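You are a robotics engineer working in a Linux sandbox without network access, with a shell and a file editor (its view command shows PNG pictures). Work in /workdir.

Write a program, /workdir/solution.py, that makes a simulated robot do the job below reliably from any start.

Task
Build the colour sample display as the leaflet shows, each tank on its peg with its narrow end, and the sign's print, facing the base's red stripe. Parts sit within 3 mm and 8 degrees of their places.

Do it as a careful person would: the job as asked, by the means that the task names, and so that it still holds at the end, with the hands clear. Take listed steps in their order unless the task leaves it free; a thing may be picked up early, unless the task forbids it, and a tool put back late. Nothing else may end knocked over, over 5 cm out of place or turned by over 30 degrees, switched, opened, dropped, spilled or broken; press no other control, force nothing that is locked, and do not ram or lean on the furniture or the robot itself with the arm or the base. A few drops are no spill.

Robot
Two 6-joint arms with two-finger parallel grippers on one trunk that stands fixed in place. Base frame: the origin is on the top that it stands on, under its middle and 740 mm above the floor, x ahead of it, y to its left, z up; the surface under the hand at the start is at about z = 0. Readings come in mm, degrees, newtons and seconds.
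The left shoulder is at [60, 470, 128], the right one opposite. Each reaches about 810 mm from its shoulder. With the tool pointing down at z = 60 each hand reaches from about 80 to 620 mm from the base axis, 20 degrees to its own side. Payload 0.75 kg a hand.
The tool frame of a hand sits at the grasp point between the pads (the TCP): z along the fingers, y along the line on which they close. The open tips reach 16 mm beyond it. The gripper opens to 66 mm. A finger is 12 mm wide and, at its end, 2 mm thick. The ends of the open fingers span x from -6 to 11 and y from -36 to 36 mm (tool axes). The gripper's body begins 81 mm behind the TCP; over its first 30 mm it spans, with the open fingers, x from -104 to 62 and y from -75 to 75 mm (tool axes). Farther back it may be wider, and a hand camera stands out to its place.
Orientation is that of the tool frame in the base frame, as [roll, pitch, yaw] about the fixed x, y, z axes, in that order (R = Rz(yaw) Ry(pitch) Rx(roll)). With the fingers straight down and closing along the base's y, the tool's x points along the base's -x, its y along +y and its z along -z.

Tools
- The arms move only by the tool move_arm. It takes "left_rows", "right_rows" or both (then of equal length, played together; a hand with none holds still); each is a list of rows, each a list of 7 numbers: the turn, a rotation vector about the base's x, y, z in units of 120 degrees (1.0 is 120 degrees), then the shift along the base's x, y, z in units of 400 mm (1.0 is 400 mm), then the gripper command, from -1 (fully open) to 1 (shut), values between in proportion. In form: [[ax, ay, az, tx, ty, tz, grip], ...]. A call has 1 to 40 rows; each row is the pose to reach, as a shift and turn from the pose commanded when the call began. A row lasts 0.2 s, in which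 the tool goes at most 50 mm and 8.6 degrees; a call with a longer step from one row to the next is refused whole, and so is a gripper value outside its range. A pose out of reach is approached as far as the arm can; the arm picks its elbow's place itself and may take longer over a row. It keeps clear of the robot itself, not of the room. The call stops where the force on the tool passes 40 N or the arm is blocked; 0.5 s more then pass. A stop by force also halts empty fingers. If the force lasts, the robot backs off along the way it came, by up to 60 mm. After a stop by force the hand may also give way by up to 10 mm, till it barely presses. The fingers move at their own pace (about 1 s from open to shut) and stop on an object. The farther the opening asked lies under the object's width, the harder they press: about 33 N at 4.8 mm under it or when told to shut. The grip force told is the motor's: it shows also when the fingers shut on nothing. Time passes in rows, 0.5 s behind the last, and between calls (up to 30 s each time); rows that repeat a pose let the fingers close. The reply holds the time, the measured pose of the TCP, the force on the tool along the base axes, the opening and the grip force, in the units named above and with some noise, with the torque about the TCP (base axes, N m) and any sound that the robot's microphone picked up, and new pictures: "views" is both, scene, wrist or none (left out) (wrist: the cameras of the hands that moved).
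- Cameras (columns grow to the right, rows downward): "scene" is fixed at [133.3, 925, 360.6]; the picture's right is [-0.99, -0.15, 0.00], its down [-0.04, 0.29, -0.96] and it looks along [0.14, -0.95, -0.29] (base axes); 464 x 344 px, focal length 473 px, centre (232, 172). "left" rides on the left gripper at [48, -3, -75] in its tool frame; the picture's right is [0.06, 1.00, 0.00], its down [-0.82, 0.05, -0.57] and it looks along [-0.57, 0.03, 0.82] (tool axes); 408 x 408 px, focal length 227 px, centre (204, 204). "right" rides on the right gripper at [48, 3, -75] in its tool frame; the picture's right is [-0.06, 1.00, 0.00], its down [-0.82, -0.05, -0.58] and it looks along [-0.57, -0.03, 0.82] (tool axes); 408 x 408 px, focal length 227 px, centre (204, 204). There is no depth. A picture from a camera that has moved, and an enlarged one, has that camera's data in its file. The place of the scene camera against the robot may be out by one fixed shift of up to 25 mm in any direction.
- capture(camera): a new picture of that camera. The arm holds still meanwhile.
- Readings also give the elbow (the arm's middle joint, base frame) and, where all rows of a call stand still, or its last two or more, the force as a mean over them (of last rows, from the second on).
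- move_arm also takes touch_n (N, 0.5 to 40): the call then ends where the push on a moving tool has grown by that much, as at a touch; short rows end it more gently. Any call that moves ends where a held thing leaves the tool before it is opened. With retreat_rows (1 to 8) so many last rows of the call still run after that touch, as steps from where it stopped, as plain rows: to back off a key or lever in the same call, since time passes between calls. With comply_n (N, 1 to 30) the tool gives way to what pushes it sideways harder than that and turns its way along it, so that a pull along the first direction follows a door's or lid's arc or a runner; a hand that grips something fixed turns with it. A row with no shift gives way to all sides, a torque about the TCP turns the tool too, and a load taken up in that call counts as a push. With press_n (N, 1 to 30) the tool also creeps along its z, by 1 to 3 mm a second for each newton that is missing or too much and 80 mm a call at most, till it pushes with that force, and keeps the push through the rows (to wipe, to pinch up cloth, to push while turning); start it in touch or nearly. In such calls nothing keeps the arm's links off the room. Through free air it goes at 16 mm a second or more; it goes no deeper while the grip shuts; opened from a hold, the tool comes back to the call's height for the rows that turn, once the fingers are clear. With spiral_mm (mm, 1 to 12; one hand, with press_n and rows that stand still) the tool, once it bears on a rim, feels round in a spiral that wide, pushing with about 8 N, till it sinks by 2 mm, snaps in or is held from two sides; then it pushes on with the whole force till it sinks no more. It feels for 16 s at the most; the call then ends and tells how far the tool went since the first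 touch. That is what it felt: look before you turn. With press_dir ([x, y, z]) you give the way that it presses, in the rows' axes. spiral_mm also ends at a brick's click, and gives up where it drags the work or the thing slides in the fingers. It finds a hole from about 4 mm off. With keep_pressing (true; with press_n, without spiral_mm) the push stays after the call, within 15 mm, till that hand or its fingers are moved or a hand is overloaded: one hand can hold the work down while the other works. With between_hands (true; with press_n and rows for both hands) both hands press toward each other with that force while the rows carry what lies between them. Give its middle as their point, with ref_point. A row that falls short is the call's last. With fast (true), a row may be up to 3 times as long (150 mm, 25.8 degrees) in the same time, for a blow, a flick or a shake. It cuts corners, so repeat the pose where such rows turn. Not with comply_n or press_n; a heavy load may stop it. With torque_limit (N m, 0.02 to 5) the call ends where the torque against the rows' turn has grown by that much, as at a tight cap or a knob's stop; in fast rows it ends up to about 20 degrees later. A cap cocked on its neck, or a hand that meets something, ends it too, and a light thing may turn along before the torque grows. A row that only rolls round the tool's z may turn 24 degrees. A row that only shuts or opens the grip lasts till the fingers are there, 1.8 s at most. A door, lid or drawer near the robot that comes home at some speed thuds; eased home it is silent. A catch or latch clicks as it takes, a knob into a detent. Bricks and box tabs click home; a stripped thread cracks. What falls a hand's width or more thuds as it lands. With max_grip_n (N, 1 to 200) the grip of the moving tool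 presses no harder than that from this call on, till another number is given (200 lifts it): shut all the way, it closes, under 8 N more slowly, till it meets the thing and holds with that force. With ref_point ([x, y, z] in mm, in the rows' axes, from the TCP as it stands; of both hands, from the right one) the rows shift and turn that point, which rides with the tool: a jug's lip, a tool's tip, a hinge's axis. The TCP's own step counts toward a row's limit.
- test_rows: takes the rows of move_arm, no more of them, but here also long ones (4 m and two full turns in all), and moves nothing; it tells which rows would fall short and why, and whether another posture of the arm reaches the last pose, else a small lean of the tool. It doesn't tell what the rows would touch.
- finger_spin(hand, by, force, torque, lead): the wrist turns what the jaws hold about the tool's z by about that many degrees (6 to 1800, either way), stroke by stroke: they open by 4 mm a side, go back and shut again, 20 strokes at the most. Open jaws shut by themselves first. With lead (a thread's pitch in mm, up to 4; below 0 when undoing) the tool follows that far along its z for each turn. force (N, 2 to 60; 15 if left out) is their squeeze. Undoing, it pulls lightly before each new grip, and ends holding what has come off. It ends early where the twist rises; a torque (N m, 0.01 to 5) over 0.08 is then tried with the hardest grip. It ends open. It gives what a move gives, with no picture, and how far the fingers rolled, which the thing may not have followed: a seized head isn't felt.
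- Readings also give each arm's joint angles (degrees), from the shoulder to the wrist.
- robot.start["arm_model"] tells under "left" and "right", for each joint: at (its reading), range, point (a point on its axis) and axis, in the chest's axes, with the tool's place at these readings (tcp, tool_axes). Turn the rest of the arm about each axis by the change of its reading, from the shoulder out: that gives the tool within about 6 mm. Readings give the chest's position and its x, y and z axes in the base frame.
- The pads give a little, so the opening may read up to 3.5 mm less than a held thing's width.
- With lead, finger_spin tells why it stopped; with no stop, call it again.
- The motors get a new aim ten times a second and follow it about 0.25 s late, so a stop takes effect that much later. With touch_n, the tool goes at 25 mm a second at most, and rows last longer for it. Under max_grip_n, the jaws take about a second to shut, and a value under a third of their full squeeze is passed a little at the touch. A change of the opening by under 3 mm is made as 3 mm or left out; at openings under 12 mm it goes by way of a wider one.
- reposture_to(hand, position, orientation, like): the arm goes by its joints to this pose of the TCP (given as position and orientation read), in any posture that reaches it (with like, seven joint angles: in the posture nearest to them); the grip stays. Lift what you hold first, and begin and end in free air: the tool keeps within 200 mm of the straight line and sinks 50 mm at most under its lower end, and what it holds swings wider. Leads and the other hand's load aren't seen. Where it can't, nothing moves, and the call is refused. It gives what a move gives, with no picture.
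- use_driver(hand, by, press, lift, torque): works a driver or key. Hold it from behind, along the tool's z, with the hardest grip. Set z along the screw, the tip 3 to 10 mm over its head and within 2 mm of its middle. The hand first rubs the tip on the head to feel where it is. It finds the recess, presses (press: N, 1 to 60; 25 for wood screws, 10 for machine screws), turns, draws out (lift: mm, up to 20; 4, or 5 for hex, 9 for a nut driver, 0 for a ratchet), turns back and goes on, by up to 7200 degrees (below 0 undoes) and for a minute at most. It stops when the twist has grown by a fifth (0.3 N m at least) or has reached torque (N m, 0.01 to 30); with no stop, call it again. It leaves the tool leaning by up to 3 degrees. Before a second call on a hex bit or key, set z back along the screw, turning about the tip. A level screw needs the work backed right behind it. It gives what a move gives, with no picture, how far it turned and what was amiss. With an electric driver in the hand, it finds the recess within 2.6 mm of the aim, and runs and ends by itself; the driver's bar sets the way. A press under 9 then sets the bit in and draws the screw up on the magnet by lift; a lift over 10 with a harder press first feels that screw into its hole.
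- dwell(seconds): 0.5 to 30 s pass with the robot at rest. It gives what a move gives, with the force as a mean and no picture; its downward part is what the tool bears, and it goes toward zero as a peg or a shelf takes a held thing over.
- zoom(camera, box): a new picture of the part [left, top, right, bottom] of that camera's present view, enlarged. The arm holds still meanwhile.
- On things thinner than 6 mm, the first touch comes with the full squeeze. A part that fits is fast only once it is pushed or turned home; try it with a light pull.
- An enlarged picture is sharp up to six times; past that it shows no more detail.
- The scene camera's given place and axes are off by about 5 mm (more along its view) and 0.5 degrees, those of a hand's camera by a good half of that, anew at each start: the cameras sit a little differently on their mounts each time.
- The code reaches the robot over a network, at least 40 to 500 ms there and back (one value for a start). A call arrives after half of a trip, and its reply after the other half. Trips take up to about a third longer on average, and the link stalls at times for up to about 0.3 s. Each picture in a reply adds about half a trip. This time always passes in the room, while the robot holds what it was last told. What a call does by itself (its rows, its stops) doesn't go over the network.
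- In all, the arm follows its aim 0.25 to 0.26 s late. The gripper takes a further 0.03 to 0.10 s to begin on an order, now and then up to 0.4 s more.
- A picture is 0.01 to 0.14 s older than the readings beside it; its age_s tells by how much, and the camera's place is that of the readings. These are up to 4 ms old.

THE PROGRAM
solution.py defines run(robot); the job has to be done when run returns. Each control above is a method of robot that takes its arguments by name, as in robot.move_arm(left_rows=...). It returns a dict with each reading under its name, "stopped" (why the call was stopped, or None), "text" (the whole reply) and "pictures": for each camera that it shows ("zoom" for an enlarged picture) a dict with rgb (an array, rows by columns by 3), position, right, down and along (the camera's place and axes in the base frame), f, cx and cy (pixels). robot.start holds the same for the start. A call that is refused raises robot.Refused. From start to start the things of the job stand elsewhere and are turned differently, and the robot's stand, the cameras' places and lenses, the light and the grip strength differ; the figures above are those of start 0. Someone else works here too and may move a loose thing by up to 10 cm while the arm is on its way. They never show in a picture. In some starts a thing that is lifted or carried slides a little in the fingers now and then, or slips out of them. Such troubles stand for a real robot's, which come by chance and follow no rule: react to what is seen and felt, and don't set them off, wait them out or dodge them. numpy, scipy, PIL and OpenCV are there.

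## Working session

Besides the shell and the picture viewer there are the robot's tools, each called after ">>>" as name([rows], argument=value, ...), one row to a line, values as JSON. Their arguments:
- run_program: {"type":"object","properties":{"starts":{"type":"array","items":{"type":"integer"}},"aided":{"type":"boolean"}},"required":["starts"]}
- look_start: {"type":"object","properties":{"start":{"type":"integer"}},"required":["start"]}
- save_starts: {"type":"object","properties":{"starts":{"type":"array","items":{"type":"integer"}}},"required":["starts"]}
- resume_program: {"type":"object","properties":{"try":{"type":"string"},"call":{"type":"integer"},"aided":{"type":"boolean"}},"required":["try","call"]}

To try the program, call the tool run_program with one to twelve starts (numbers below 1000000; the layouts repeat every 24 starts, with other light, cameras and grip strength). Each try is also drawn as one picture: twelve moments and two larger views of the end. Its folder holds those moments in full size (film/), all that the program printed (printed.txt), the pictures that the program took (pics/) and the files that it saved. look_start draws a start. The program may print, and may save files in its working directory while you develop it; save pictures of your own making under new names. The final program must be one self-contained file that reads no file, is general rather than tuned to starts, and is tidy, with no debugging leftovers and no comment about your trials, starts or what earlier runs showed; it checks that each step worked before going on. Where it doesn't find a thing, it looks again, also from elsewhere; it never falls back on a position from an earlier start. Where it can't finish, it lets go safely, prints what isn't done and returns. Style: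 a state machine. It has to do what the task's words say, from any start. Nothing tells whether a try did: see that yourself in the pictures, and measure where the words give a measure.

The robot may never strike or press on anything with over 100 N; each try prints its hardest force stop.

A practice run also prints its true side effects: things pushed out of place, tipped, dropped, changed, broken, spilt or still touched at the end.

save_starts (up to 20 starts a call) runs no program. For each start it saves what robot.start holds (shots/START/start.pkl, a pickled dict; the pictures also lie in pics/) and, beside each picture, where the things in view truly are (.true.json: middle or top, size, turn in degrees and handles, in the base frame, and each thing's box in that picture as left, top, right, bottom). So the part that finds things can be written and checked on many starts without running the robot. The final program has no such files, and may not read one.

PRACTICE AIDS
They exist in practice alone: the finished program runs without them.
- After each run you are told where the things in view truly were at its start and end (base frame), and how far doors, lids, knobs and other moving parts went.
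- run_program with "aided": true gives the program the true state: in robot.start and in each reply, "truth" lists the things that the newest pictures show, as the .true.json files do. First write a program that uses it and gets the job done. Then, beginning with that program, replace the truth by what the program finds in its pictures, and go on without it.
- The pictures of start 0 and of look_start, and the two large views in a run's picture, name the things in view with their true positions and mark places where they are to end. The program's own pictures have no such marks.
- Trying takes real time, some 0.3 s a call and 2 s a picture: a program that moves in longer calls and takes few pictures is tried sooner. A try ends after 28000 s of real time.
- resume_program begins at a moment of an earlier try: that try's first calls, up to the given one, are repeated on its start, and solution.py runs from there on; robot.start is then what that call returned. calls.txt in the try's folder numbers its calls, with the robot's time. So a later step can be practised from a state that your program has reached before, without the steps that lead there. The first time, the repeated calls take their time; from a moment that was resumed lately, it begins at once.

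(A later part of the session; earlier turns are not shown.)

```bash
cd /workdir; cat src/h_scout.py
```

```text
# ----------------------------------------------------------------------------------------------
# Scouting: surveying the table, and finding and measuring the things on it
# ----------------------------------------------------------------------------------------------
SPOTS = grid(np.arange(0, 800, 30), np.arange(-690, 470, 30), [15])
PRINTED_BAND = grid(range(-90, 91, 3), [0], range(38, 62, 3))


class Scout:
    """Takes the pictures of the table. views holds those of the survey. Once wary, it reckons with fallen things."""

    def __init__(self, cell):
        self.cell = cell
        self.views, self.plain, self.looked_last, self.wary = [], None, None, False

    def explore(self, arm, worth):
        """Looks over the spots that are worth most, and marks down those that were seen."""
        def seen(camera):
            ways = SPOTS - camera.eye
            ranges = np.linalg.norm(ways, axis=1)
            return camera.sees(SPOTS, 10) * np.clip(2.4 * -ways[:, 2] / ranges - 1.1, 0, 1) * (ranges < 650)

        cell = self.cell
        arm.set_opening(MAX_OPENING)
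        worth *= cell.walls.shape.distances(apply(inv(cell.walls.T), SPOTS)) > -110 * (cell.rack.T is None)
        near = worth * (np.linalg.norm(SPOTS - arm.shoulder, axis=1) < 720) + 1e-9
        qs = cell.viewpoints(arm, cell.rng.choice(SPOTS, 200, p=near / near.sum()), (330, 520), 70)
        view = cell.look_from_best(arm, qs, lambda camera: seen(camera) @ worth)
        if view is not None:
            worth *= 1 - 0.8 * seen(view) * unhidden(SPOTS + 15 * Z, view.eye, cell.bodies())
        return view

    def survey(self, arm, count):
        """Looks over the arm's own side of the table, and learns how its camera sees the wood."""
        worth = np.clip(1 - arm.side * SPOTS[:, 1] / 120, 0, 1)
        self.views += [view for view in (self.explore(arm, worth) for _ in range(count)) if view is not None]
        arm.wood = wood_tone([view for view in self.views if view.arm is arm] or [self.cell.look(arm)])

    # Calibrating
    def sight_base(self, view):
        """The base's fit in this one view, without any knowledge of its place; None if it doesn't show."""
        fits = []
        for contrast, T in hunt([view], KINDS[BASE], 'black', [], self.cell.rng)[:2]:
            for guess in (T, T @ HALF_TURN):
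                stripe = apply(guess, grid(range(-110, 111, 20), range(-95, -60, 4), [0]))
                if contrast > 0.3 and share_of(view, 'red', stripe) > 0.12:
                    fits.append(locate([view], BASE, guess, play(guess, (2.5, 2.5, 4), 9)))
        best = max(fits, key=lambda fit: fit.score, default=None)
        return best if best is not None and best.quality > 0.65 and best.found > 80 else None

    def first_sighting(self):
        """A calibration begun from the survey's sights of the base; None if there are none."""
        fits = {view: fit for view in self.views for fit in [self.sight_base(view)] if fit is not None}
        if not fits:
            return None
        T = max(fits.values(), key=lambda fit: fit.score).T
        calibration = Calibration(self.cell.arms, pose(T[:3, 3] * (1, 1, 0) + BASE_TOP * Z, rz(yaw_of(T))))
        for view, fit in fits.items():
            calibration.add(view, fit)
        calibration.solve()
        return calibration

    def sight_again(self, view, calibration):
        """Looks for the base where the calibration has it, and anywhere else if it doesn't show well there."""
        view.follow_calibration()
        spread = 1.3 * np.linalg.cholesky(calibration.doubt(view.arm, view.q[None])[0]).T
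        fits = [locate([view], BASE, calibration.base(), spread)]
        if fits[0].quality < 0.8 and view not in calibration.sightings:
            fits.append(self.sight_base(view))
        for fit in fits:
            if fit is not None and fit.quality > 0.65:
                calibration.add(view, fit)

    def calibrate(self, arm, calibration, count):
        """Adds sightings from the postures that tell most, till so many agree. False if they won't."""
        def worth(camera):
            covariance = expected_covariance(camera, BASE, base, []) + SIGHTING_NOISE
            whole = camera.sees(apply(base, KINDS[BASE].inside)).mean()
            return whole * np.linalg.slogdet(np.eye(6) + np.linalg.solve(covariance, doubts[bytes(camera.q)]))[1]

        for turn in range(1, 3 * count):
            base = calibration.base()
            qs = self.cell.viewpoints(arm, base[None, :3, 3], (235, 380), 60)
            doubts = dict(zip(map(bytes, qs), calibration.doubt(arm, qs))) if len(qs) else {}
            view = self.cell.look_from_best(arm, qs, worth)
            if view is not None:
                self.sight_again(view, calibration)
                calibration.solve()
            if turn % 4 == 0:
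                for view in [view for view in calibration.sightings if view.arm is arm]:
                    self.sight_again(view, calibration)
                calibration.solve()
            if turn >= count and calibration.agreement(arm) >= count:
                return True
        return False

    # What the survey shows
    def measure_walls(self):
        """Puts the walls where the table's wood ends."""
        def end(ends, lines):
            for reach, points in zip(ends, lines):
                wood = np.concatenate([colour_at(view, 'wood', points) for view in self.views])
                if wood.sum() < 0.5 * len(wood) + 2:
                    break
            return reach

        xs, ys = np.arange(740, 801, 10), np.arange(-585, -700, -10)
        self.cell.walls.T = pose((end(xs, [grid([x], range(-560, -380, 15), [0]) for x in xs]) - 5,
                                  end(ys, [grid(range(200, 700, 30), [y], [0]) for y in ys]) + 5, 0))

    def bare(self, points):
        """Which of these points are over plain wood."""
        size = np.ptp(TABLE, axis=0) // 5
        if self.plain is None:
            squares = grid(*(np.arange(low, high, 5) + 2.5 for low, high in TABLE.T), [0])
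            votes = np.zeros(len(squares))
            for view in self.views:
                seen = np.flatnonzero(view.sees(squares) & (unit(view.eye - squares)[:, 2] > 0.65))
                seen = seen[unhidden(squares[seen] + Z, view.eye, self.cell.bodies())]
                u, v = view.project(squares[seen]).round().astype(int).T
                smooth = view.edge_distances()[1][:, v, u].min(0) > 8
                votes[seen] += np.where(coloured(view, 'wood')[v, u] & smooth, 1, -2)
            self.plain = cv2.erode((votes > 0).reshape(size).astype(np.uint8), np.ones((3, 3), np.uint8))
        i, j = np.moveaxis(np.clip((points[..., :2] - TABLE[0]) // 5, 0, size - 1).astype(int), -1, 0)
        return self.plain[i, j] > 0

    # Finding things
    def identify(self, thing, views, decoys=()):
        """The likeliest pose at which the views show the thing's colour in its shape, or None."""
        cell, kind, fits = self.cell, thing.kind, []
        bodies = cell.bodies(thing)
        finds = hunt(views, kind, thing.colour, cell.known(thing) + list(decoys), cell.rng)
        for contrast, T in finds[:4]:
            if contrast > max(0.15, 0.6 * finds[0][0]) and not any(quality > 0.68 for _, quality, _ in fits):
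                clearest = sorted(views, key=lambda view: -clarity(view, kind, T, bodies))[:3]
                for guess in kind.ways_round(T):
                    fit = locate(clearest, kind.shape, guess, kind.spread(guess), bodies, 0.68)
                    fits.append((contrast, fit.quality - sunk(kind, fit.T, bodies), fit.T))
        fits = [(contrast + quality, T) for contrast, quality, T in fits
                if quality > 0.45 or self.wary and contrast > 0.5]
        return max(fits, key=lambda fit: fit[0], default=(0, None))[1]

    def recognise(self, thing, view, guesses, spread, fallen=False):
        """Whether the view shows the thing at about one of the guesses. If so, its pose is brought up to date."""
        def fits(poses):
            return [locate([view], thing.shape, T, spread(T), bodies, 0.75) for T in poses]

        bodies = self.cell.bodies(thing)
        best = max(fits(guesses), key=lambda fit: fit.score)
        if fallen and best.quality < 0.86 and shows_colour(view, thing, best.T, bodies):
            best = max([best] + fits(thing.kind.upsets(best.T)), key=thing.kind.merit)
        least = 0.67 if fallen and thing.shape in (PANEL, SHELF, SIGN) else 0.55
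        if best.quality < least or best.found < 20 or not shows_colour(view, thing, best.T, bodies):
            return False
        thing.T = best.T
        return True

    def inspect(self, thing):
        """A close look at where the thing should be. Returns whether it is there, and the arm that looked."""
        def worth(camera):
            share = (camera.sees(inside) & unhidden(inside, camera.eye, bodies)).mean()
            return share ** 2 / (0.7 + pose_error(camera, thing.shape, T, bodies, apply(T, thing.shape.box)))

        cell, T = self.cell, thing.T
        middle, size = apply(T, thing.shape.middle), norm(thing.shape.box[0] - thing.shape.middle)
        inside, bodies = apply(T, thing.kind.inside), cell.bodies(thing)
        for arm in cell.free_arms(middle):
            arm.set_opening(MAX_OPENING)
            qs = cell.viewpoints(arm, middle[None], (150 + 0.5 * size, 350 + 0.5 * size), 40)
            view = cell.look_from_best(arm, qs, worth, round_about(thing, 25))
            if view is not None:
                self.looked_last = arm
                there = self.recognise(thing, view, thing.kind.ways_round(T), thing.kind.spread, self.wary)
                if there and thing.shape is SIGN:
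                    thing.T = print_side_right(view, thing.T)
                return there, arm
        return False, None

    def find(self, thing):
        """Makes sure where the thing is: looks where it was, else round there, else all over the table."""
        cell, misses, decoys = self.cell, [], {}
        worth = np.ones(len(SPOTS))
        for T in (thing.T, thing.near):
            if T is not None:
                worth += 10 * np.exp(-(np.linalg.norm((SPOTS - T[:3, 3])[:, :2], axis=1) / 170) ** 2)
        for turn in range(20):
            view = None
            if thing.T is not None:
                there, arm = self.inspect(thing)
                if there:
                    return True
                middle = apply(thing.T, thing.shape.middle)
                if any(norm(middle - miss) < 35 for miss in misses):
                    decoys[turn] = Thing('decoy', thing.shape, 'printed', thing.T)
                misses += [middle] * (turn > 0)
                thing.T, view = None, arm and cell.look(arm)
            if view is None:
                spot = cell.rng.choice(SPOTS, p=worth ** 2 / (worth ** 2).sum())
                view = self.explore(cell.free_arms(spot)[0], worth)
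            if view is not None:
                thing.T = self.identify(thing, [view], [decoys[since] for since in decoys if since > turn - 7])
        thing.T = None
        return False

    def find_rack(self):
        """Finds the rack by the parts that stand in it."""
        cell, racked = self.cell, self.cell.racked.items()
        stock = Thing('stock', Group([(part.shape, P) for part, P in racked]), 'teal', cell.rack.T)
        stock.kind = stock_kind(stock.shape)
        for thing in [cell.rack, *cell.racked]:
            thing.T = None
        if stock.T is None:
            stock.T = self.identify(stock, self.views)
        cell.rack.T = stock.T
        if self.find(stock):
            for part, P in racked:
                part.T = stock.T @ P
        cell.rack.T = stock.T
        return stock.T is not None


def round_about(thing, margin):
    shape, T = thing.body
    return apply(T, shape.box + margin * np.sign(shape.box - shape.middle))


def clarity(camera, kind, T, bodies):
    """How much of the shape the camera has in view, and how near and how squarely."""
    points = apply(T, kind.inside)
    way = camera.eye - points.mean(0)
    share = (camera.sees(points) & unhidden(points, camera.eye, bodies)).mean()
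    return share ** 2 * way[2] / norm(way) ** 2


def sunk(kind, T, bodies):
    """The share of the shape that would be inside the table or the bodies."""
    points = apply(T, kind.inside)
    return (np.min([points[:, 2]] + [shape.distances(apply(inv(P), points)) for shape, P in bodies], 0) < -2.5).mean()


def colour_at(view, colour, points):
    """For those of the points that are in view, whether they have this colour."""
    u, v = view.project(points[view.sees(points)]).round().astype(int).T
    return coloured(view, colour)[v, u]


def share_of(view, colour, points):
    marks = colour_at(view, colour, points)
    return marks.sum() / (len(marks) + 1)


def shows_colour(view, thing, T, bodies):
    """Whether the thing's colour is there. The shade of flat parts goes with the angle, and the sign's hue as well."""
    points = apply(T, thing.kind.inside)
    points = points[view.sees(points)]
    marks = unhidden(points, view.eye, bodies)
    if thing.shape in (TANK, PANEL, SHELF):
        marks &= colour_at(view, thing.colour if thing.shape is TANK else 'grey', points)
    return marks.sum() > 0.35 * (len(marks) + 1)


def print_side_right(view, T):
    """The sign's pose T, turned round if the face in view belies where its print is."""
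    way = unit(view.eye - T[:3, 3]) @ -T[:3, 1]
    band = colour_at(view, 'teal', apply(T, PRINTED_BAND))
    if abs(way) > 0.3 and len(band) > 150 and (band.mean() > 0.97 if way > 0 else band.mean() < 0.8):
        return T @ HALF_TURN
    return T


def expected_covariance(camera, shape, T, others):
    """How well a picture from this camera would give the shape's pose."""
    points, normals = outline(camera, shape, T, others, 6)
    J = np.einsum('ni,nij->nj', normals, camera.jacobian(apply(T, points), T[:3, 3]))
    return np.linalg.inv(J.T @ J + 0.01 * np.eye(6))


def pose_error(camera, shape, T, others, points, axes=np.eye(3)):
    """By about how many mm along the axes a picture from this camera would misplace the points, as parts of the shape."""
    J = np.concatenate([np.cross(points[:, None] - T[:3, 3], axes) * RAD, np.tile(axes, (len(points), 1, 1))], 2)
    return np.sqrt(np.einsum('nij,jk,nik', J, expected_covariance(camera, shape, T, others), J) / len(points))
```

```bash
cd /workdir; cat src/i_plan.py src/j_gauge.py
```

```text
# ----------------------------------------------------------------------------------------------
# Planning: which hand holds a part how, and whether it has to change hands on the way to its place
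# ----------------------------------------------------------------------------------------------
HOVER = 76.0
HANDOVER_COST, RELAY_COST = 7.0, 9.0
PANEL_BALANCE = np.array([0, 14, 33])
Hold = collections.namedtuple('Hold', 'arm grasp width firm')
Plan = collections.namedtuple('Plan', 'cost hold goal taker rest', defaults=(None, None))
SIGHT_LINE = np.linspace((42, 0, -62, 0), (22, 0, -20, 0), 5)


class Holds:
    """Ways to hold a shape where it has this width: the tool's poses in its frame, the least awkward first.

    Only firm holds will do for seating. The others serve to get the part into a better position.
    """

    def __init__(self, width, firm, poses, costs):
        order = np.argsort(costs)[:np.isfinite(costs).sum()]
        self.width, self.firm, self.poses, self.costs = width, firm, np.array(poses)[order], np.array(costs)[order]

    def rated(self, extra):
        return Holds(self.width, self.firm, self.poses, self.costs + extra)

    def hold(self, arm, k=0):
        return Hold(arm, self.poses[k], self.width, self.firm)


def present_hold(arm):
    return arm.hold._replace(grasp=arm.grasp)


def only(hold):
    return Holds(hold.width, hold.firm, [hold.grasp], [0])


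def opening_for(width):
    return min(width + 15, MAX_OPENING)


def off_the_table(tools, width):
    """The tool poses, raised a little where the finger tips would be under the table's top."""
    tips = apply(tools, np.vstack(fingers_at(opening_for(width), FINGER[:4])))
    return shifted(tools, np.multiply.outer(np.clip(-0.7 - tips[..., 2].min(-1), 0, 3.5), Z))


def clear_of(part, tools, width):
    """At which of the tool poses, given in the part's frame, the open hand is off the part."""
    return gaps(placed(tools, hand_spheres(opening_for(width))), [(part.shape, np.eye(4))]) > 11


def way_in(tools):
    """From where the hand comes to take a part: above, but in the plane of its pads and with the part in view."""
    angle = np.minimum(np.arctan2(-tools[..., 2, 0], -tools[..., 2, 2]), 25 * RAD)[..., None]
    return -tools[..., :3, 0] * np.sin(angle) - tools[..., :3, 2] * np.cos(angle)


def pinches(shape, width, axes, points, leans, rolls=(0,), cost=0):
    """Holds at these points from above any of the axes, closing along their y, leaning about it and rolled off it."""
    poses, costs, tips = [], [], np.vstack(fingers_at(opening_for(width), FINGER[:4]))
    balance = PANEL_BALANCE if shape is PANEL else shape.middle
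    for frame, point, yaw, lean, roll in itertools.product(axes, np.array(points, float), (0, 180), leans, rolls):
        R = upright(yaw, lean, roll)
        dip = ((tips - PAD) @ R[2]).min() + TIP - PAD[2]
        poses.append(pose(point - frame @ (R @ PAD + dip * Z), frame @ R))
        costs.append(cost + abs(roll) / 4 + ((lean + 8) / 35) ** 2 + ((point - balance) @ frame[:, 0] / 40) ** 2)
    free = gaps(placed(np.array(poses), HAND_SPHERES), [(shape, np.eye(4))]) > 5
    return Holds(width, cost == 0, poses, np.where(free, costs, np.inf))


class Fitting:
    """How a shape is put in: its holds (the first for that), how deep it goes, and the points that have to meet."""

    def __init__(self, holds, depth, keys, weights=(1, 1, 0.3), aside=0.0):
        self.holds, self.depth, self.keys = holds, depth, np.array(keys, float)
        self.weights, self.aside = weights, aside

    def approach(self, height):
        """The shift from the place at this height on the way in, in the base's axes."""
        return np.array([0, -self.aside * np.clip((height - self.depth - 4) / 10, 0, 1), height])


FITTINGS = {
    PANEL: Fitting([pinches(PANEL, 6, [rz(90)], grid([0], (-2, 14, 32, 60), [51]).tolist() + [(0, -28, 15), (0, -58, 15)],
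                            range(-75, 76, 15)),
                    pinches(PANEL, 6, [rz(90)], [(0, 61, 87)], range(-60, 61, 15), cost=1),
                    pinches(PANEL, 30, ry([-90, 90]) @ rz([-90, 90]), [(0, -64, 15)], range(-30, 31, 15), cost=1),
                    pinches(PANEL, 24, ry([-90, 90]), [(0, 61, 84)], range(-30, 31, 15), cost=2)],
                   13, [(0, -41, -13), (0, 39, -13)]),
    SHELF: Fitting([pinches(SHELF, 56, [np.eye(3)], grid(range(-75, 76, 25), [0], [-4.5]), range(-45, 46, 15)),
                    pinches(SHELF, 56, [rx(180)], grid(range(-75, 76, 25), [0], [-1]), range(-45, 46, 15), cost=1)],
                   8, [(-114, 0, -6), (114, 0, -6)], aside=7),
    SIGN: Fitting([pinches(SIGN, 3, [np.eye(3)], grid((-100, -70, -35, 0, 35, 70, 100), [0], [50]),
                           range(-60, 61, 15))], 28, [(-114, 0, 0), (114, 0, 0)], (1, 0.6, 0.4)),
    TANK: Fitting([pinches(TANK, 29.5, [rz(90)], [(0, 8, 7)], range(-50, 51, 10)),
                   pinches(TANK, 29.5, [rz(90)], [(0, 8, 7)], range(-45, 46, 15), (-22, -12, 12, 22), cost=1),
                   pinches(TANK, 52, ry([0, 90, -90, 180]), [(0, 0, 7)], range(-49, 50, 7), (-10, 0, 10), cost=4)],
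                  8.4, [(0, -8, 0), (0, 8, 0)])}


def pairings(part, gives, takes):
    """The cost of each of the first holds against each hold by which the other hand may take the part over."""
    if not len(gives.poses) or not len(takes.poses):
        return np.zeros((0, len(takes.poses)))
    ways = np.concatenate([takes.poses @ pose(-back * Z) for back in (0, HOVER / 2)])
    spheres = placed(ways, hand_spheres(opening_for(takes.width)))
    room = np.array([gaps(spheres, hand_bodies(grasp, opening_for(gives.width))).reshape(2, -1).min(0)
                     for grasp in gives.poses[:40]])
    clear = [clear_of(part, holds.poses @ pose(-HOVER * Z), holds.width) for holds in (gives, takes)]
    costs = gives.costs[:40, None] + takes.costs + 30 / np.maximum(room, 9) - 1
    return np.where((room > 9) & np.outer(clear[0][:40], clear[1]), costs, np.inf)


class Planner:
    """A plan's goal is where the part goes with its hold: its place, a meeting with the taker, or a relay spot.

    At a relay spot the part is let go, and is expected to come to its rest.
    """

    def __init__(self, cell, scout):
        self.cell, self.scout = cell, scout
        self.failed = []

    def usable(self, arm, part, T, holds, taking=False, spare=1.0):
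        """The holds with which the arm can leave the part at T, or take it, with the cost of doing so added."""
        if not len(holds.poses):
            return holds
        tools, obstacles = off_the_table(T @ holds.poses, holds.width), self.cell.obstacles(part)
        ups = way_in(tools) if taking else np.tile(Z, (len(tools), 1))
        outward = 5 * unit((T[:3, 3] - arm.shoulder) * (1, 1, 0))
        room = np.min([arm.room(shifted(tools, outward + shift)) for shift in (0, HOVER * ups, HOVER * Z)], 0)
        costs = np.full(len(tools), np.inf)
        clear = clear_of(part, inv(T) @ shifted(tools, HOVER * ups), holds.width)
        near = np.flatnonzero((room > 0.8 * spare - 0.5) & (tools[:, 2, 2] < -0.4) & clear)
        if len(near):
            stages = np.concatenate([shifted(tools[near], height * ups[near]) for height in (5, 22, 46, HOVER)])
            qs, opening = arm.joints_for(stages), opening_for(holds.width)
            spheres = arm.spheres(qs, opening)
            gap = np.min([gaps(spheres, obstacles), 3 * heights(spheres), heights(spheres[:, :len(HAND_SPHERES)]) - 11,
                          arm.own_gaps(qs, opening)], 0).reshape(4, -1).min(0)
            sight = gaps(placed(tools[near], SIGHT_LINE), obstacles)
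            awkward = 12 / np.maximum(room[near], 0.3) + 14 / np.maximum(gap, 0.5) + np.maximum(14 - sight, 0) / 3
            costs[near] = np.where(gap > 2 * spare - 1.5, awkward, np.inf)
        for other, hold in self.failed:
            if other is part and hold.arm is arm:
                costs += 3 * (abs(difference(holds.poses, hold.grasp)).max(1) < 12)
        return holds.rated(costs)

    def suits(self, part, T, hold):
        """Whether the part, if held, can be left at T by this hold, or else be taken there."""
        return len(self.usable(hold.arm, part, T, only(hold), part.holder is None, 0).poses) > 0

    def plan(self, part):
        """The cheapest plan that gets the part to its place, or None."""
        cell, families = self.cell, FITTINGS[part.shape].holds
        places = [cell.base.T @ part.place @ turn for turn in (np.eye(4), HALF_TURN)[:1 + (part.shape is SHELF)]]
        if part.holder is None:
            sources = [(arm, self.usable(arm, part, part.T, holds, True)) for arm in cell.arms for holds in families]
        else:
            sources = [(part.holder, only(present_hold(part.holder)))]
        sources = sorted(((arm, holds) for arm, holds in sources if len(holds.poses)), key=lambda one: one[1].costs[0])
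        plans = []
        for (arm, holds), place in itertools.product(sources, places):
            both = self.usable(arm, part, place, holds.rated(0 if holds.firm else np.inf))
            if len(both.poses):
                plans.append(Plan(both.costs[0], both.hold(arm), place))
        ends = [(arm, self.usable(arm, part, place, families[0])) for arm in cell.arms for place in places]
        for ways, extra, fit in ((self.handovers, HANDOVER_COST, part.shape is not TANK),
                                 (self.relays, RELAY_COST, part.shape in (TANK, SHELF)),
                                 (self.detours, 3 * HANDOVER_COST, part.shape is not TANK)):
            for source, end in itertools.product(sources, ends):
                least = source[1].costs[0] + end[1].costs.min(initial=np.inf) + extra
                if fit and least < min((plan.cost for plan in plans), default=np.inf) - 1:
                    plans += [plan._replace(cost=plan.cost + extra) for plan in ways(part, *source, *end)]
        if not plans and part.shape in (TANK, SHELF):
            plans = self.rightings(part, sources)
        return min(plans, key=lambda plan: plan.cost, default=None)

    def handovers(self, part, giver, gives, taker, takes):
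        if giver is taker:
            return []
        costs = pairings(part, gives, takes)
        for i, j in zip(*np.unravel_index(np.argsort(costs, axis=None)[:12], costs.shape)):
            give, take = gives.hold(giver, i), takes.hold(taker, j)
            meeting = self.meeting(part, give, take) if np.isfinite(costs[i, j]) else None
            if meeting is not None:
                return [Plan(costs[i, j], give, meeting, take)]
        return []

    def detours(self, part, giver, gives, taker, takes):
        """A hand-over to the other arm, from which the giver can take the part back by a better hold."""
        between = FITTINGS[part.shape].holds[0]
        if giver is not taker:
            return []
        onward = pairings(part, takes, between).min(0, initial=np.inf) - between.costs
        return self.handovers(part, giver, gives, giver.other, between.rated(onward))

    def meeting(self, part, give, take):
        """A pose of the part in free air at which both arms have it by their holds, or None."""
        cell, size = self.cell, 8000
        R = Rotation.from_quat(cell.rng.standard_normal((size, 4))).as_matrix()
        poses = pose(cell.rng.uniform((180, -220, 130), (480, 220, 360), (size, 3)) - R @ part.shape.middle, R)
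        stages = ((give, 0), (take, 0), (give, HOVER), (take, HOVER))
        for hold, back in stages:
            poses = poses[hold.arm.room(poses @ hold.grasp @ pose(-back * Z)) > 10]
        poses = poses[np.argsort(sum((poses @ hold.grasp)[:, 2, 2] for hold in (give, take)) + poses[:, 2, 3] / 500)]
        obstacles = cell.obstacles(part)
        for T in poses[:40]:
            qs = [hold.arm.joints_for(T @ hold.grasp @ pose(-back * Z)) for hold, back in stages]
            spheres = [hold.arm.spheres(q[None], opening_for(hold.width), apply(inv(hold.grasp), part.shape.skin))
                       for (hold, _), q in zip(stages, qs)]
            if (all(gaps(some, obstacles)[0] > MARGIN and heights(some)[0] > FLOOR_MARGIN for some in spheres[:2])
                    and all(gaps(hold.arm.spheres(q[None], MAX_OPENING), obstacles)[0] > MARGIN
                            for (hold, _), q in zip(stages[2:], qs[2:]))
                    and all(gaps(spheres[k], stages[1 - k][0].arm.bodies(qs[1 - k])[3:])[0] > MARGIN for k in (0, 1))):
                return T
        return None

    def spots(self, part, arms):
        """Poses at which the part can lie on the bare table, the handiest for these arms first."""
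        cell, size, kind = self.cell, 1500, KINDS[part.shape]
        places = cell.rng.uniform((60, -500, 0), (640, 400, 0), (size, 3)) - part.shape.corners[:, 2].min() * Z
        reach = np.max([np.linalg.norm(places - arm.shoulder, axis=1) for arm in arms], 0)
        poses = pose(places, rz(cell.rng.uniform(-180, 180, size)))
        poses = poses[np.argsort(np.maximum(reach, 520) + cell.rng.uniform(0, 40, size))]
        poses = poses[self.scout.bare(apply(poses, np.vstack([kind.inside, kind.around]))).all(1)][:200]
        return poses[gaps(placed(poses, np.pad(part.shape.skin, ((0, 0), (0, 1)))), cell.obstacles(part)) > 18]

    def relays(self, part, first, puts, second, takes):
        plans = []
        for T in self.spots(part, (first, second))[:50]:
            put = self.usable(first, part, T, puts)
            take = self.usable(second, part, T, takes, True) if len(put.poses) else put
            if len(take.poses):
                plans.append(Plan(put.costs[0] + take.costs[0] - 4, put.hold(first), T, rest=T))
                if len(plans) == 12:
                    break
        return plans

    def rightings(self, part, sources):
        """Plans that set the part down in the open as nearly upright as one hold allows. A tank rolls on by itself."""
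        plans, spots = [], {arm: self.spots(part, [arm])[:20] for arm, _ in sources}
        for roll in range(0, 100 if part.shape is TANK else 1, 10):
            extra = roll / 10 + 8 * (roll > 45)
            if extra + 8 > min((plan.cost for plan in plans), default=np.inf):
                break
            for (arm, holds), tipped in itertools.product(sources, lying(part.shape, ry(roll), ry(-roll))):
                for rest in spots[arm]:
                    T = pose(rest[:3, 3] * (1, 1, 0), level(rest)) @ tipped
                    put = self.usable(arm, part, T, holds)
                    plans += [Plan(cost + extra, put.hold(arm), T, rest=rest) for cost in put.costs[:1]]
        return plans


# ----------------------------------------------------------------------------------------------
# Gauging a part against the display. Turns and shifts are given as (degrees, mm).
# ----------------------------------------------------------------------------------------------
PLAY = {BASE: (0, 0), PANEL: ((0.15, 1, 0.5), (0.5, 0.5, 0.2)), SHELF: ((0.5, 0.1, 0.25), (0.6, 0.6, 0.2))}
DRIFT, CAMERA_PLAY = ((0.02, 0.02, 0.2), (0.7, 0.7, 0.05)), (0.2, 1.0)


class Gauging:
    """The part's fit and its place as one camera sees them, and how far the part's key points are from theirs.

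    Tabs and pegs centre a part that is down on them, and the frame sways with the hand. Only the sign can be down
    and yet adrift along its slots.
    """

    def __init__(self, part, fit, place):
        keys = FITTINGS[part.shape].keys
        offsets = apply(inv(place) @ fit.T, keys) - keys
        self.fit, self.T, self.place = fit, fit.T, place
        self.lowest, self.height = np.sort(offsets[:, 2])
        self.aside, self.turn = np.linalg.norm(offsets[:, :2], axis=1).max(), norm(difference(fit.T, place)[:3])
        self.adrift = abs(offsets[0, 0]) * (part.shape is SIGN)

    def home(self, allowance=0.0):
        return self.height < 2.8 + allowance and self.adrift < 1.2 + allowance and self.aside < 7 and self.turn < 7


class Gauge:
    def __init__(self, cell):
        self.cell = cell

    def frame(self, part):
        """The base, panels and shelves that stand round the part: the things, and their bodies."""
        cell = self.cell
        things = [thing for thing in cell.panels + cell.shelves if thing.seated and thing is not part]
        slots = [x for x in SLOTS if all(thing.place[0, 3] != x for thing in things)]
        return [cell.base] + things, [(base_shape(slots), cell.base.T)] + [thing.body for thing in things]

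    def post_observer(self, arm, part, place, worker):
        """Takes a free arm to where its camera best shows the part at its place. False if there is no such spot."""
        def worth(camera):
            way = unit(camera.eye - keys.mean(0))
            errors = [pose_error(camera, shape, T, others + [(part.shape, above)] + frame, keys, across)
                      for shape, T in [(part.shape, above)] + bearers]
            beside_own = norm(np.cross(way, unit(own_eye - keys.mean(0)))) if part.shape is TANK else 1
            return np.clip(2 * way[2], 0.05, 1) ** 3 * beside_own / (0.3 + norm(errors)) ** 2

        cell, fitting = self.cell, FITTINGS[part.shape]
        things, frame = self.frame(part)
        above, others = shifted(place, (fitting.depth + 10) * Z), cell.bodies(part, *things)
        own_eye = arm.other.camera_at(worker[-1])[:3, 3]
        keys, across = apply(above, fitting.keys), np.diag(fitting.weights) @ place[:3, :3].T
        bearers = [frame[k] for k in set(nearest_bodies(apply(place, fitting.keys), frame))]
        arm.set_opening(MAX_OPENING)
        qs = cell.viewpoints(arm, keys.mean(0)[None], (230, 430), 120)
        for q in worker if len(qs) else []:
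            qs = qs[gaps(arm.spheres(qs, MAX_OPENING), arm.other.bodies(q), 60.0) > 2 * MARGIN]
        return cell.go_to_best(arm, qs[:60], worth)

    def look(self, part, arms):
        """These arms' views of the part and of what stands round it."""
        cell, (shape, T) = self.cell, part.body
        nearby = np.vstack([apply(P, body.skin) for body, P in self.frame(part)[1]])
        nearby = nearby[np.linalg.norm(nearby - apply(T, shape.middle), axis=1) < (110 if shape is TANK else 220)]
        return [cell.look(arm, np.vstack([round_about(part, 8), nearby])) for arm in arms]

    def gauge(self, part, place, views, spread):
        """Fits the part and the display together, and follows the display if it has shifted a little.

        What may be off: the part by its spread, the display, each piece of it, and each camera. A part that is held
        goes with the first view's camera.
        """
        def pieces(part_pose):
            return [(view, *body, [(shape, part_pose), *frame[:k], *frame[k + 1:], *others], drift + plays[k] - camera)
                    for view, camera in zip(views, cameras) for k, body in enumerate(frame)]

        cell, (shape, T) = self.cell, part.body
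        (things, frame), base, centre = self.frame(part), cell.base.T, T[:3, 3]
        others, origin = cell.bodies(part, *things), pose(centre)
        spreads = ([spread, play(origin, *DRIFT, base)] + [play(origin, *PLAY[thing.shape], thing.T) for thing in things]
                   + [play(origin, *CAMERA_PLAY, view.T) for view in views])
        (own, drift), plays, cameras = np.split(np.eye(len(spreads)), [2, 2 + len(things)])
        carrier = drift if part.holder is None else cameras[0]

        x, whole = np.zeros((len(spreads), 6)), Group([(body, inv(base) @ P) for body, P in frame])
        for view, camera in zip(views, cameras):
            fit = locate([view], whole, base, play(base, 0.3, 1.8, origin), [(shape, T)] + others, 0.7)
            if fit.quality < 0.4 and fit.score < -30:
                raise DisplayMoved('the display is not where it was')
            x -= np.outer(camera, difference(fit.T @ inv(base) @ origin, origin))
        x = relate(pieces(T), spreads, x, centre, (3, 2))[0]

        carried = motion(carrier @ x, centre) @ T
        fit = locate_widely([view.moved(motion(camera @ x, centre)) for view, camera in zip(views, cameras)],
                            shape, carried, spread, frame + others)
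        x[0] = difference(fit.T, carried)
        spreads[0] = spread * max(0.5, np.sqrt(x[0] @ information_of(spread) @ x[0]) / 2)
        sightings = [(view, shape, T, frame + others, own + carrier - camera) for view, camera in zip(views, cameras)]
        x, covariance, agreements = relate(sightings + pieces(fit.T), spreads, x, centre, (3, 2, 2))

        keys = apply(place, FITTINGS[shape].keys)
        ends = np.array([apply(motion((drift + plays[k] - cameras[0]) @ x, centre), key)
                         for key, k in zip(keys, nearest_bodies(keys, frame))])
        yaw = np.cross(unit(keys[1] - keys[0]), unit(ends[1] - ends[0]))[2] / RAD
        cell.move_display(motion(drift @ x, centre) @ base)
        fit = Fit(motion((own + carrier - cameras[0]) @ x, centre) @ T, covariance[:6, :6],
                  np.concatenate(agreements[:len(views)]))
        return Gauging(part, fit, motion(np.r_[yaw * Z, (ends - keys).mean(0)], keys.mean(0)) @ place)

    def confirm(self, part, arms):
        """Whether these arms' cameras show a part that no hand holds at home. Its pose is brought up to date."""
        def gauged(turn, shift):
            part.T = place = self.cell.base.T @ part.place
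            return self.gauge(part, place, views, play(place, turn, shift, place))

        part.T, part.seated = self.cell.base.T @ part.place, False
        views = self.look(part, arms)
        seen = gauged((1, 1, 2), (1.5, 1, 0.5))
        if seen.fit.quality < 0.6 or not seen.home(0.8):
            free = gauged(4, 3)
            seen = free if free.fit.quality > seen.fit.quality + 0.1 or not seen.home(0.8) else seen
        part.seated = seen.fit.quality > 0.45 and seen.home(0.8)
        part.T = self.cell.base.T @ part.place if part.seated else seen.T
        return part.seated


def nearest_bodies(points, bodies):
    return np.argmin([shape.distances(apply(inv(T), points)) for shape, T in bodies], 0)


def locate_widely(views, shape, T, spread, others=()):
    """The shape's fit within the spread, or beyond it if the fit there is clearly better."""
    fit = locate(views, shape, T, spread, others, 0.72)
    if fit.quality < 0.7 or fit.weakest < 0.3:
        wider = locate(views, shape, T, 3 * spread, others, 0.9)
        if wider.quality + 0.1 * wider.weakest > fit.quality + 0.1 * fit.weakest + 0.08:
            return wider
    return fit
```

```bash
cd /workdir; cat src/k_hands.py src/l_builder.py
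```

```text
# ----------------------------------------------------------------------------------------------
# Handling: picking a part up, passing it on, and seating it. A step that doesn't work raises a Setback.
# ----------------------------------------------------------------------------------------------
PAD_KEYS = PAD + np.outer((-12, 12), X)
SKEW_IN_FINGERS = {PANEL: (0.6, 0.5), SIGN: (0.5, 0.5), SHELF: (2.5, 0.5), TANK: (2, 3)}
SEATING_TRIES = 7


def squared(hold, grasp):
    """The grasp as flat pads allow it: the hold's own, slid and turned in their plane only."""
    slide = pose(-PAD) @ inv(hold.grasp) @ grasp @ pose(PAD)
    turn = ry(np.degrees(np.arctan2(slide[0, 2], slide[2, 2])))
    return hold.grasp @ pose(PAD + slide[:3, 3] * (1, 0, 1), turn) @ pose(-PAD)


def expect_slide(part, turn=0.0, shift=0.0):
    """Sets the held part square between the pads, and returns how it may have slid there, with some more play."""
    arm, (roll, yaw) = part.holder, SKEW_IN_FINGERS[part.shape]
    arm.grasp = squared(arm.hold, arm.grasp)
    return play(part.body[1], np.array([roll, 5, yaw]) + turn, np.array([3.5, 0.6, 3.5]) + shift, arm.tool @ pose(PAD))


class Hands:
    def __init__(self, cell, scout, planner):
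        self.cell, self.scout, self.planner, self.gauge = cell, scout, planner, Gauge(cell)

    def reach(self, arm, tool):
        """Travels to a pose from which close work begins, and to which the hand goes back after it."""
        if not self.cell.travel(arm, arm.joints_for(tool)):
            raise Setback('no free way')
        arm.way_out = tool

    def withdraw(self, arm):
        way_out, arm.way_out = arm.way_out, None
        if way_out is not None:
            arm.go(way_out, 0.5)

    def close_on(self, part, T, hold, tool, up):
        """Brings the open fingers in along -up to the tool pose and shuts them on the part at T."""
        arm = hold.arm
        arm.go(shifted(tool, 9 * up), 0.5)
        if arm.settle(tool, PAD_KEYS, up, 1.4) > 4.5:
            raise Setback('the fingers did not get round the part')
        arm.set_opening(0)
        if not arm.grips(hold.width):
            raise Setback('the fingers did not shut on the part')
        arm.part, arm.hold, arm.grasp, part.holder = part, hold, squared(hold, inv(T) @ arm.tool), arm

    def let_go(self, arm):
        arm.relax()
        part, arm.part = arm.part, None
        if part.holder is arm:
            part.T, part.holder = part.body[1], None
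        arm.set_opening(opening_for(arm.hold.width))

    def check_grip(self, arm):
        if not arm.grips(arm.hold.width):
            raise Setback('the part has left the fingers')

    def check_room(self, part, T, hold):
        if not self.planner.suits(part, T, hold):
            raise Setback('the part has shifted too far for this hold')

    def pick(self, part, hold):
        arm = hold.arm
        arm.set_opening(opening_for(hold.width))
        for _ in range(3):
            planned, tool = part.T, off_the_table(part.T @ hold.grasp, hold.width)
            self.reach(arm, shifted(tool, HOVER * way_in(tool)))
            view = self.cell.look(arm, round_about(part, 12))
            if not self.scout.recognise(part, view, [planned], lambda T: 0.6 * part.kind.spread(T)):
                raise Setback('the part is not where it was')
            if norm(difference(part.T @ hold.grasp, planned @ hold.grasp)) < 10:
                break
            self.check_room(part, part.T, hold)
        tool = off_the_table(part.T @ hold.grasp, hold.width)
        arm.way_out = shifted(tool, HOVER * way_in(tool))
        self.close_on(part, part.T, hold, tool, way_in(tool))
        part.source, arm.way_out = part.T, shifted(tool, HOVER * Z)
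        arm.go(shifted(tool, 20 * Z), 0.3)
        self.withdraw(arm)
        self.check_grip(arm)

    def hand_over(self, part, meeting, take):
        giver, taker = part.holder, take.arm
        taker.set_opening(opening_for(take.width))
        self.reach(giver, meeting @ giver.grasp)
        giver.way_out = None
        self.reach(taker, part.body[1] @ take.grasp @ pose(-HOVER * Z))
        self.check_grip(giver)
        view, spread = self.cell.look(taker, round_about(part, 12)), expect_slide(part, 0.5, 1.5)
        fit = locate_widely([view], *part.body, spread)
        if fit.quality < 0.45:
            raise Setback('the part does not show in the other hand')
        giver.grasp, tool = inv(fit.T) @ giver.tool, fit.T @ take.grasp
        spheres = placed(tool[None], hand_spheres(opening_for(take.width)))
        if gaps(spheres, giver.bodies())[0] < 4 or taker.room(tool) < 1:
            raise Setback('the part has slid too far for this hold')
        taker.way_out = tool @ pose(-HOVER * Z)
        self.close_on(part, fit.T, take, tool, -tool[:3, 2])
        taker.way_out, giver.way_out = None, giver.tool @ pose(-HOVER * Z)
        self.let_go(giver)
        self.withdraw(giver)
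        self.check_grip(taker)

    def set_down(self, part, spot):
        arm = part.holder
        self.reach(arm, shifted(spot @ arm.grasp, HOVER * Z))
        self.check_grip(arm)
        view, spread = self.cell.look(arm, round_about(part, 10)), expect_slide(part)
        fit = locate_widely([view], *part.body, spread)
        if fit.quality > 0.5:
            arm.grasp = squared(arm.hold, inv(fit.T) @ arm.tool)
        self.check_room(part, spot, present_hold(arm))
        tool = off_the_table(spot @ arm.grasp, arm.hold.width)
        arm.go(shifted(tool, 10 * Z), 0.4)
        arm.press(shifted(tool, -2 * Z), PAD_KEYS)
        self.let_go(arm)
        part.T = spot
        self.withdraw(arm)

    def seat(self, part, place):
        """Puts the part in, gauging it against the display on the way, and lets go once it is home."""
        def tool_at(height, aside=0):
            return shifted(seen.place @ arm.grasp, cell.base.T[:3, :3] @ (fitting.approach(height) + aside))

        def gauged():
            self.check_grip(arm)
            views, spread = self.gauge.look(part, arms), expect_slide(part)
            gauging = self.gauge.gauge(part, cell.base.T @ spot, views, spread)
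            if gauging.fit.quality < 0.45 or gauging.fit.found < 15:
                raise BadHold('the part does not show in the hand')
            arm.grasp = inv(gauging.T) @ arm.tool
            return gauging

        def post_observer():
            stages = [arm.joints_for(shifted(place @ arm.grasp, height * Z)) for height in (HOVER, 0)]
            if len(arms) == 1 and self.gauge.post_observer(arm.other, part, place, stages):
                arms.append(arm.other)

        cell, arm, fitting = self.cell, part.holder, FITTINGS[part.shape]
        arms, spot, depth = [arm], inv(cell.base.T) @ place, fitting.depth
        self.reach(arm, shifted(place @ arm.grasp, cell.base.T[:3, :3] @ fitting.approach(HOVER)))
        if part.shape is not TANK:
            post_observer()
        seen = gauged()
        for attempt in range(SEATING_TRIES):
            self.check_room(part, place, present_hold(arm))
            arm.way_out = tool_at(HOVER)
            arm.go(tool_at(depth + 14), 0.5)
            if attempt == 1:
                post_observer()
            seen, aside = gauged(), (attempt > 1) * cell.rng.normal(0, 0.9, 3) * (part.shape is not SIGN, 1, 0)
            keys = apply(inv(arm.grasp), fitting.keys)
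            arm.settle(tool_at(depth + 2.5, aside), keys, Z, 0.9)
            arm.press(tool_at(0 if depth < 15 else depth - 8, aside), keys)
            seen = gauged()
            for _ in range(4):
                if seen.home() or seen.height > depth - 3.5 or seen.aside > 8:
                    break
                keys = apply(inv(arm.grasp), fitting.keys)
                if part.shape is SIGN and seen.height < 8:
                    arm.settle(tool_at(0.8), keys, Z, 0.6)
                else:
                    arm.press(tool_at(6 * (part.shape is SIGN)), keys)
                seen = gauged()
            if seen.home():
                break
            arm.go(shifted(arm.tool, (depth + 2 - min(seen.lowest, depth - 3)) * Z), 0.3)
        else:
            raise BadHold('the part does not go in')
        self.let_go(arm)
        self.withdraw(arm)
        if not self.gauge.confirm(part, arms):
            raise Setback('the part is not home')


# ----------------------------------------------------------------------------------------------
# The job, as a state machine: each state is a method that returns the next one
# ----------------------------------------------------------------------------------------------
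SURVEY_VIEWS, SIGHTINGS, MAX_SETBACKS = 6, 8, 12


class Builder:
    def __init__(self, robot):
        self.cell = Cell(robot)
        self.scout = Scout(self.cell)
        self.planner = Planner(self.cell, self.scout)
        self.hands = Hands(self.cell, self.scout, self.planner)
        self.part = self.plan = None
        self.setbacks, self.abandoned = collections.Counter(), {}

    def run(self):
        state = self.survey
        while state is not None:
            try:
                state = state()
            except Setback as setback:
                state = self.recover(setback)

    # Getting ready
    def survey(self):
        for arm in self.cell.arms:
            self.scout.survey(arm, SURVEY_VIEWS)
        return self.calibrate

    def calibrate(self):
        cell, scout = self.cell, self.scout
        calibration = scout.first_sighting()
        if calibration is None or not all(scout.calibrate(arm, calibration, SIGHTINGS) for arm in cell.arms[::-1]):
            raise Setback('the base was not seen well enough')
        cell.base.T = calibration.base()
        for view in scout.views:
            view.follow_calibration()
        return self.take_stock

    def take_stock(self):
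        cell, scout = self.cell, self.scout
        scout.measure_walls()
        cell.leaflet.T = scout.identify(cell.leaflet, scout.views)
        self.find_rack()
        for part in cell.shelves + sorted(cell.tanks, key=lambda tank: tank.colour in SHADES):
            part.T = scout.identify(part, scout.views)
        return self.choose_part

    def find_rack(self):
        if not self.scout.find_rack():
            raise Setback('the rack was not found')
        return self.find_part

    # One part after the other, in the leaflet's order
    def choose_part(self):
        cell = self.cell
        frame_stands = not any(part in self.abandoned for part in cell.panels + cell.shelves)
        self.plan = None
        self.part = next((part for part in cell.parts if not part.seated and part not in self.abandoned), None)
        return self.find_part if self.part is not None and frame_stands else self.finish

    def find_part(self):
        part, cell = self.part, self.cell
        if part in cell.racked and self.setbacks[part] < 4:
            if part.T is None or not self.scout.inspect(part)[0]:
                raise RackMoved('it is not in the rack')
        elif not self.scout.find(part):
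            self.setbacks[part] += MAX_SETBACKS // 3
            raise Setback('it was not found')
        found, place = part.T, cell.base.T @ part.place
        if norm(found[:3, 3] - place[:3, 3]) < 5:
            if self.hands.gauge.confirm(part, [self.scout.looked_last]):
                return self.choose_part
            part.T = found
        return self.make_plan

    def find_display(self):
        cell, stood = self.cell, self.cell.base.T
        found = self.scout.find(cell.base)
        cell.move_display(pose(cell.base.T[:3, 3] * (1, 1, 0) + BASE_TOP * Z, rz(yaw_of(cell.base.T))) if found else stood)
        return self.find_part if self.part.holder is None else self.make_plan

    def make_plan(self):
        self.plan = self.planner.plan(self.part)
        if self.plan is None:
            self.setbacks[self.part] += 1
            raise Setback('there is no way to take it to its place')
        if self.part.holder is None:
            return self.pick
        return self.hand_over if self.plan.taker else self.seat if self.plan.rest is None else self.relay

    def pick(self):
        self.hands.pick(self.part, self.plan.hold)
        return self.make_plan

    def hand_over(self):
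        self.hands.hand_over(self.part, self.plan.goal, self.plan.taker)
        return self.make_plan

    def relay(self):
        self.hands.set_down(self.part, self.plan.goal)
        self.part.T = self.plan.rest
        self.setbacks[self.part] += 1
        if self.setbacks[self.part] > MAX_SETBACKS:
            raise Setback('it does not come to lie so that it can be fitted')
        return self.find_part

    def seat(self):
        self.hands.seat(self.part, self.plan.goal)
        return self.choose_part

    # When a step fails
    def recover(self, setback):
        """Frees the hands from their close work, and picks the state in which to go on."""
        part = self.part
        self.setbacks[part] += 1
        self.scout.wary = True
        if self.plan is not None:
            self.planner.failed.append((part, self.plan.hold))
            self.plan = None
        for arm in self.cell.arms:
            try:
                if arm.part is not None and not arm.grips(arm.hold.width):
                    self.hands.let_go(arm)
                    if part.holder is None:
                        part.near, part.T = part.T, part.source
                elif arm.part is None and arm.grip == 1:
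                    arm.set_opening(opening_for(arm.opening + 5))
                self.hands.withdraw(arm)
            except Setback:
                self.setbacks[part] += 1
        if self.setbacks[part] > MAX_SETBACKS:
            self.abandoned[part] = str(setback)
            return self.finish if part is None else self.put_aside
        if part is None:
            return self.survey if self.cell.base.T is None else self.take_stock
        if isinstance(setback, DisplayMoved):
            return self.find_display
        if isinstance(setback, RackMoved):
            return self.find_rack
        if isinstance(setback, BadHold) and part.holder is not None and part.shape in (TANK, SHELF):
            return self.put_aside
        return self.find_part if part.holder is None else self.make_plan

    def put_aside(self):
        """Puts a part that can't be placed as it is held back where it came from, or on the table."""
        part, arm = self.part, self.part.holder
        if arm is not None and self.setbacks[part] < MAX_SETBACKS + 4:
            spots = [part.source, *self.planner.spots(part, [arm])[:60]]
            spot = next((spot for spot in spots if self.planner.suits(part, spot, present_hold(arm))), None)
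            if spot is not None:
                self.hands.set_down(part, spot)
        return self.choose_part if part.holder is None else self.finish if part in self.abandoned else self.make_plan

    def finish(self):
        for arm in self.cell.arms:
            try:
                self.cell.travel(arm, PARKED)
            except Setback as setback:
                print(f'The {arm.name} arm was not parked: {setback}.')
        for part in self.cell.parts:
            if not part.seated:
                print(f'Not done: {part.name}, {self.abandoned.get(part, "as an earlier step is not done")}.')


def run(robot):
    Builder(robot).run()
```

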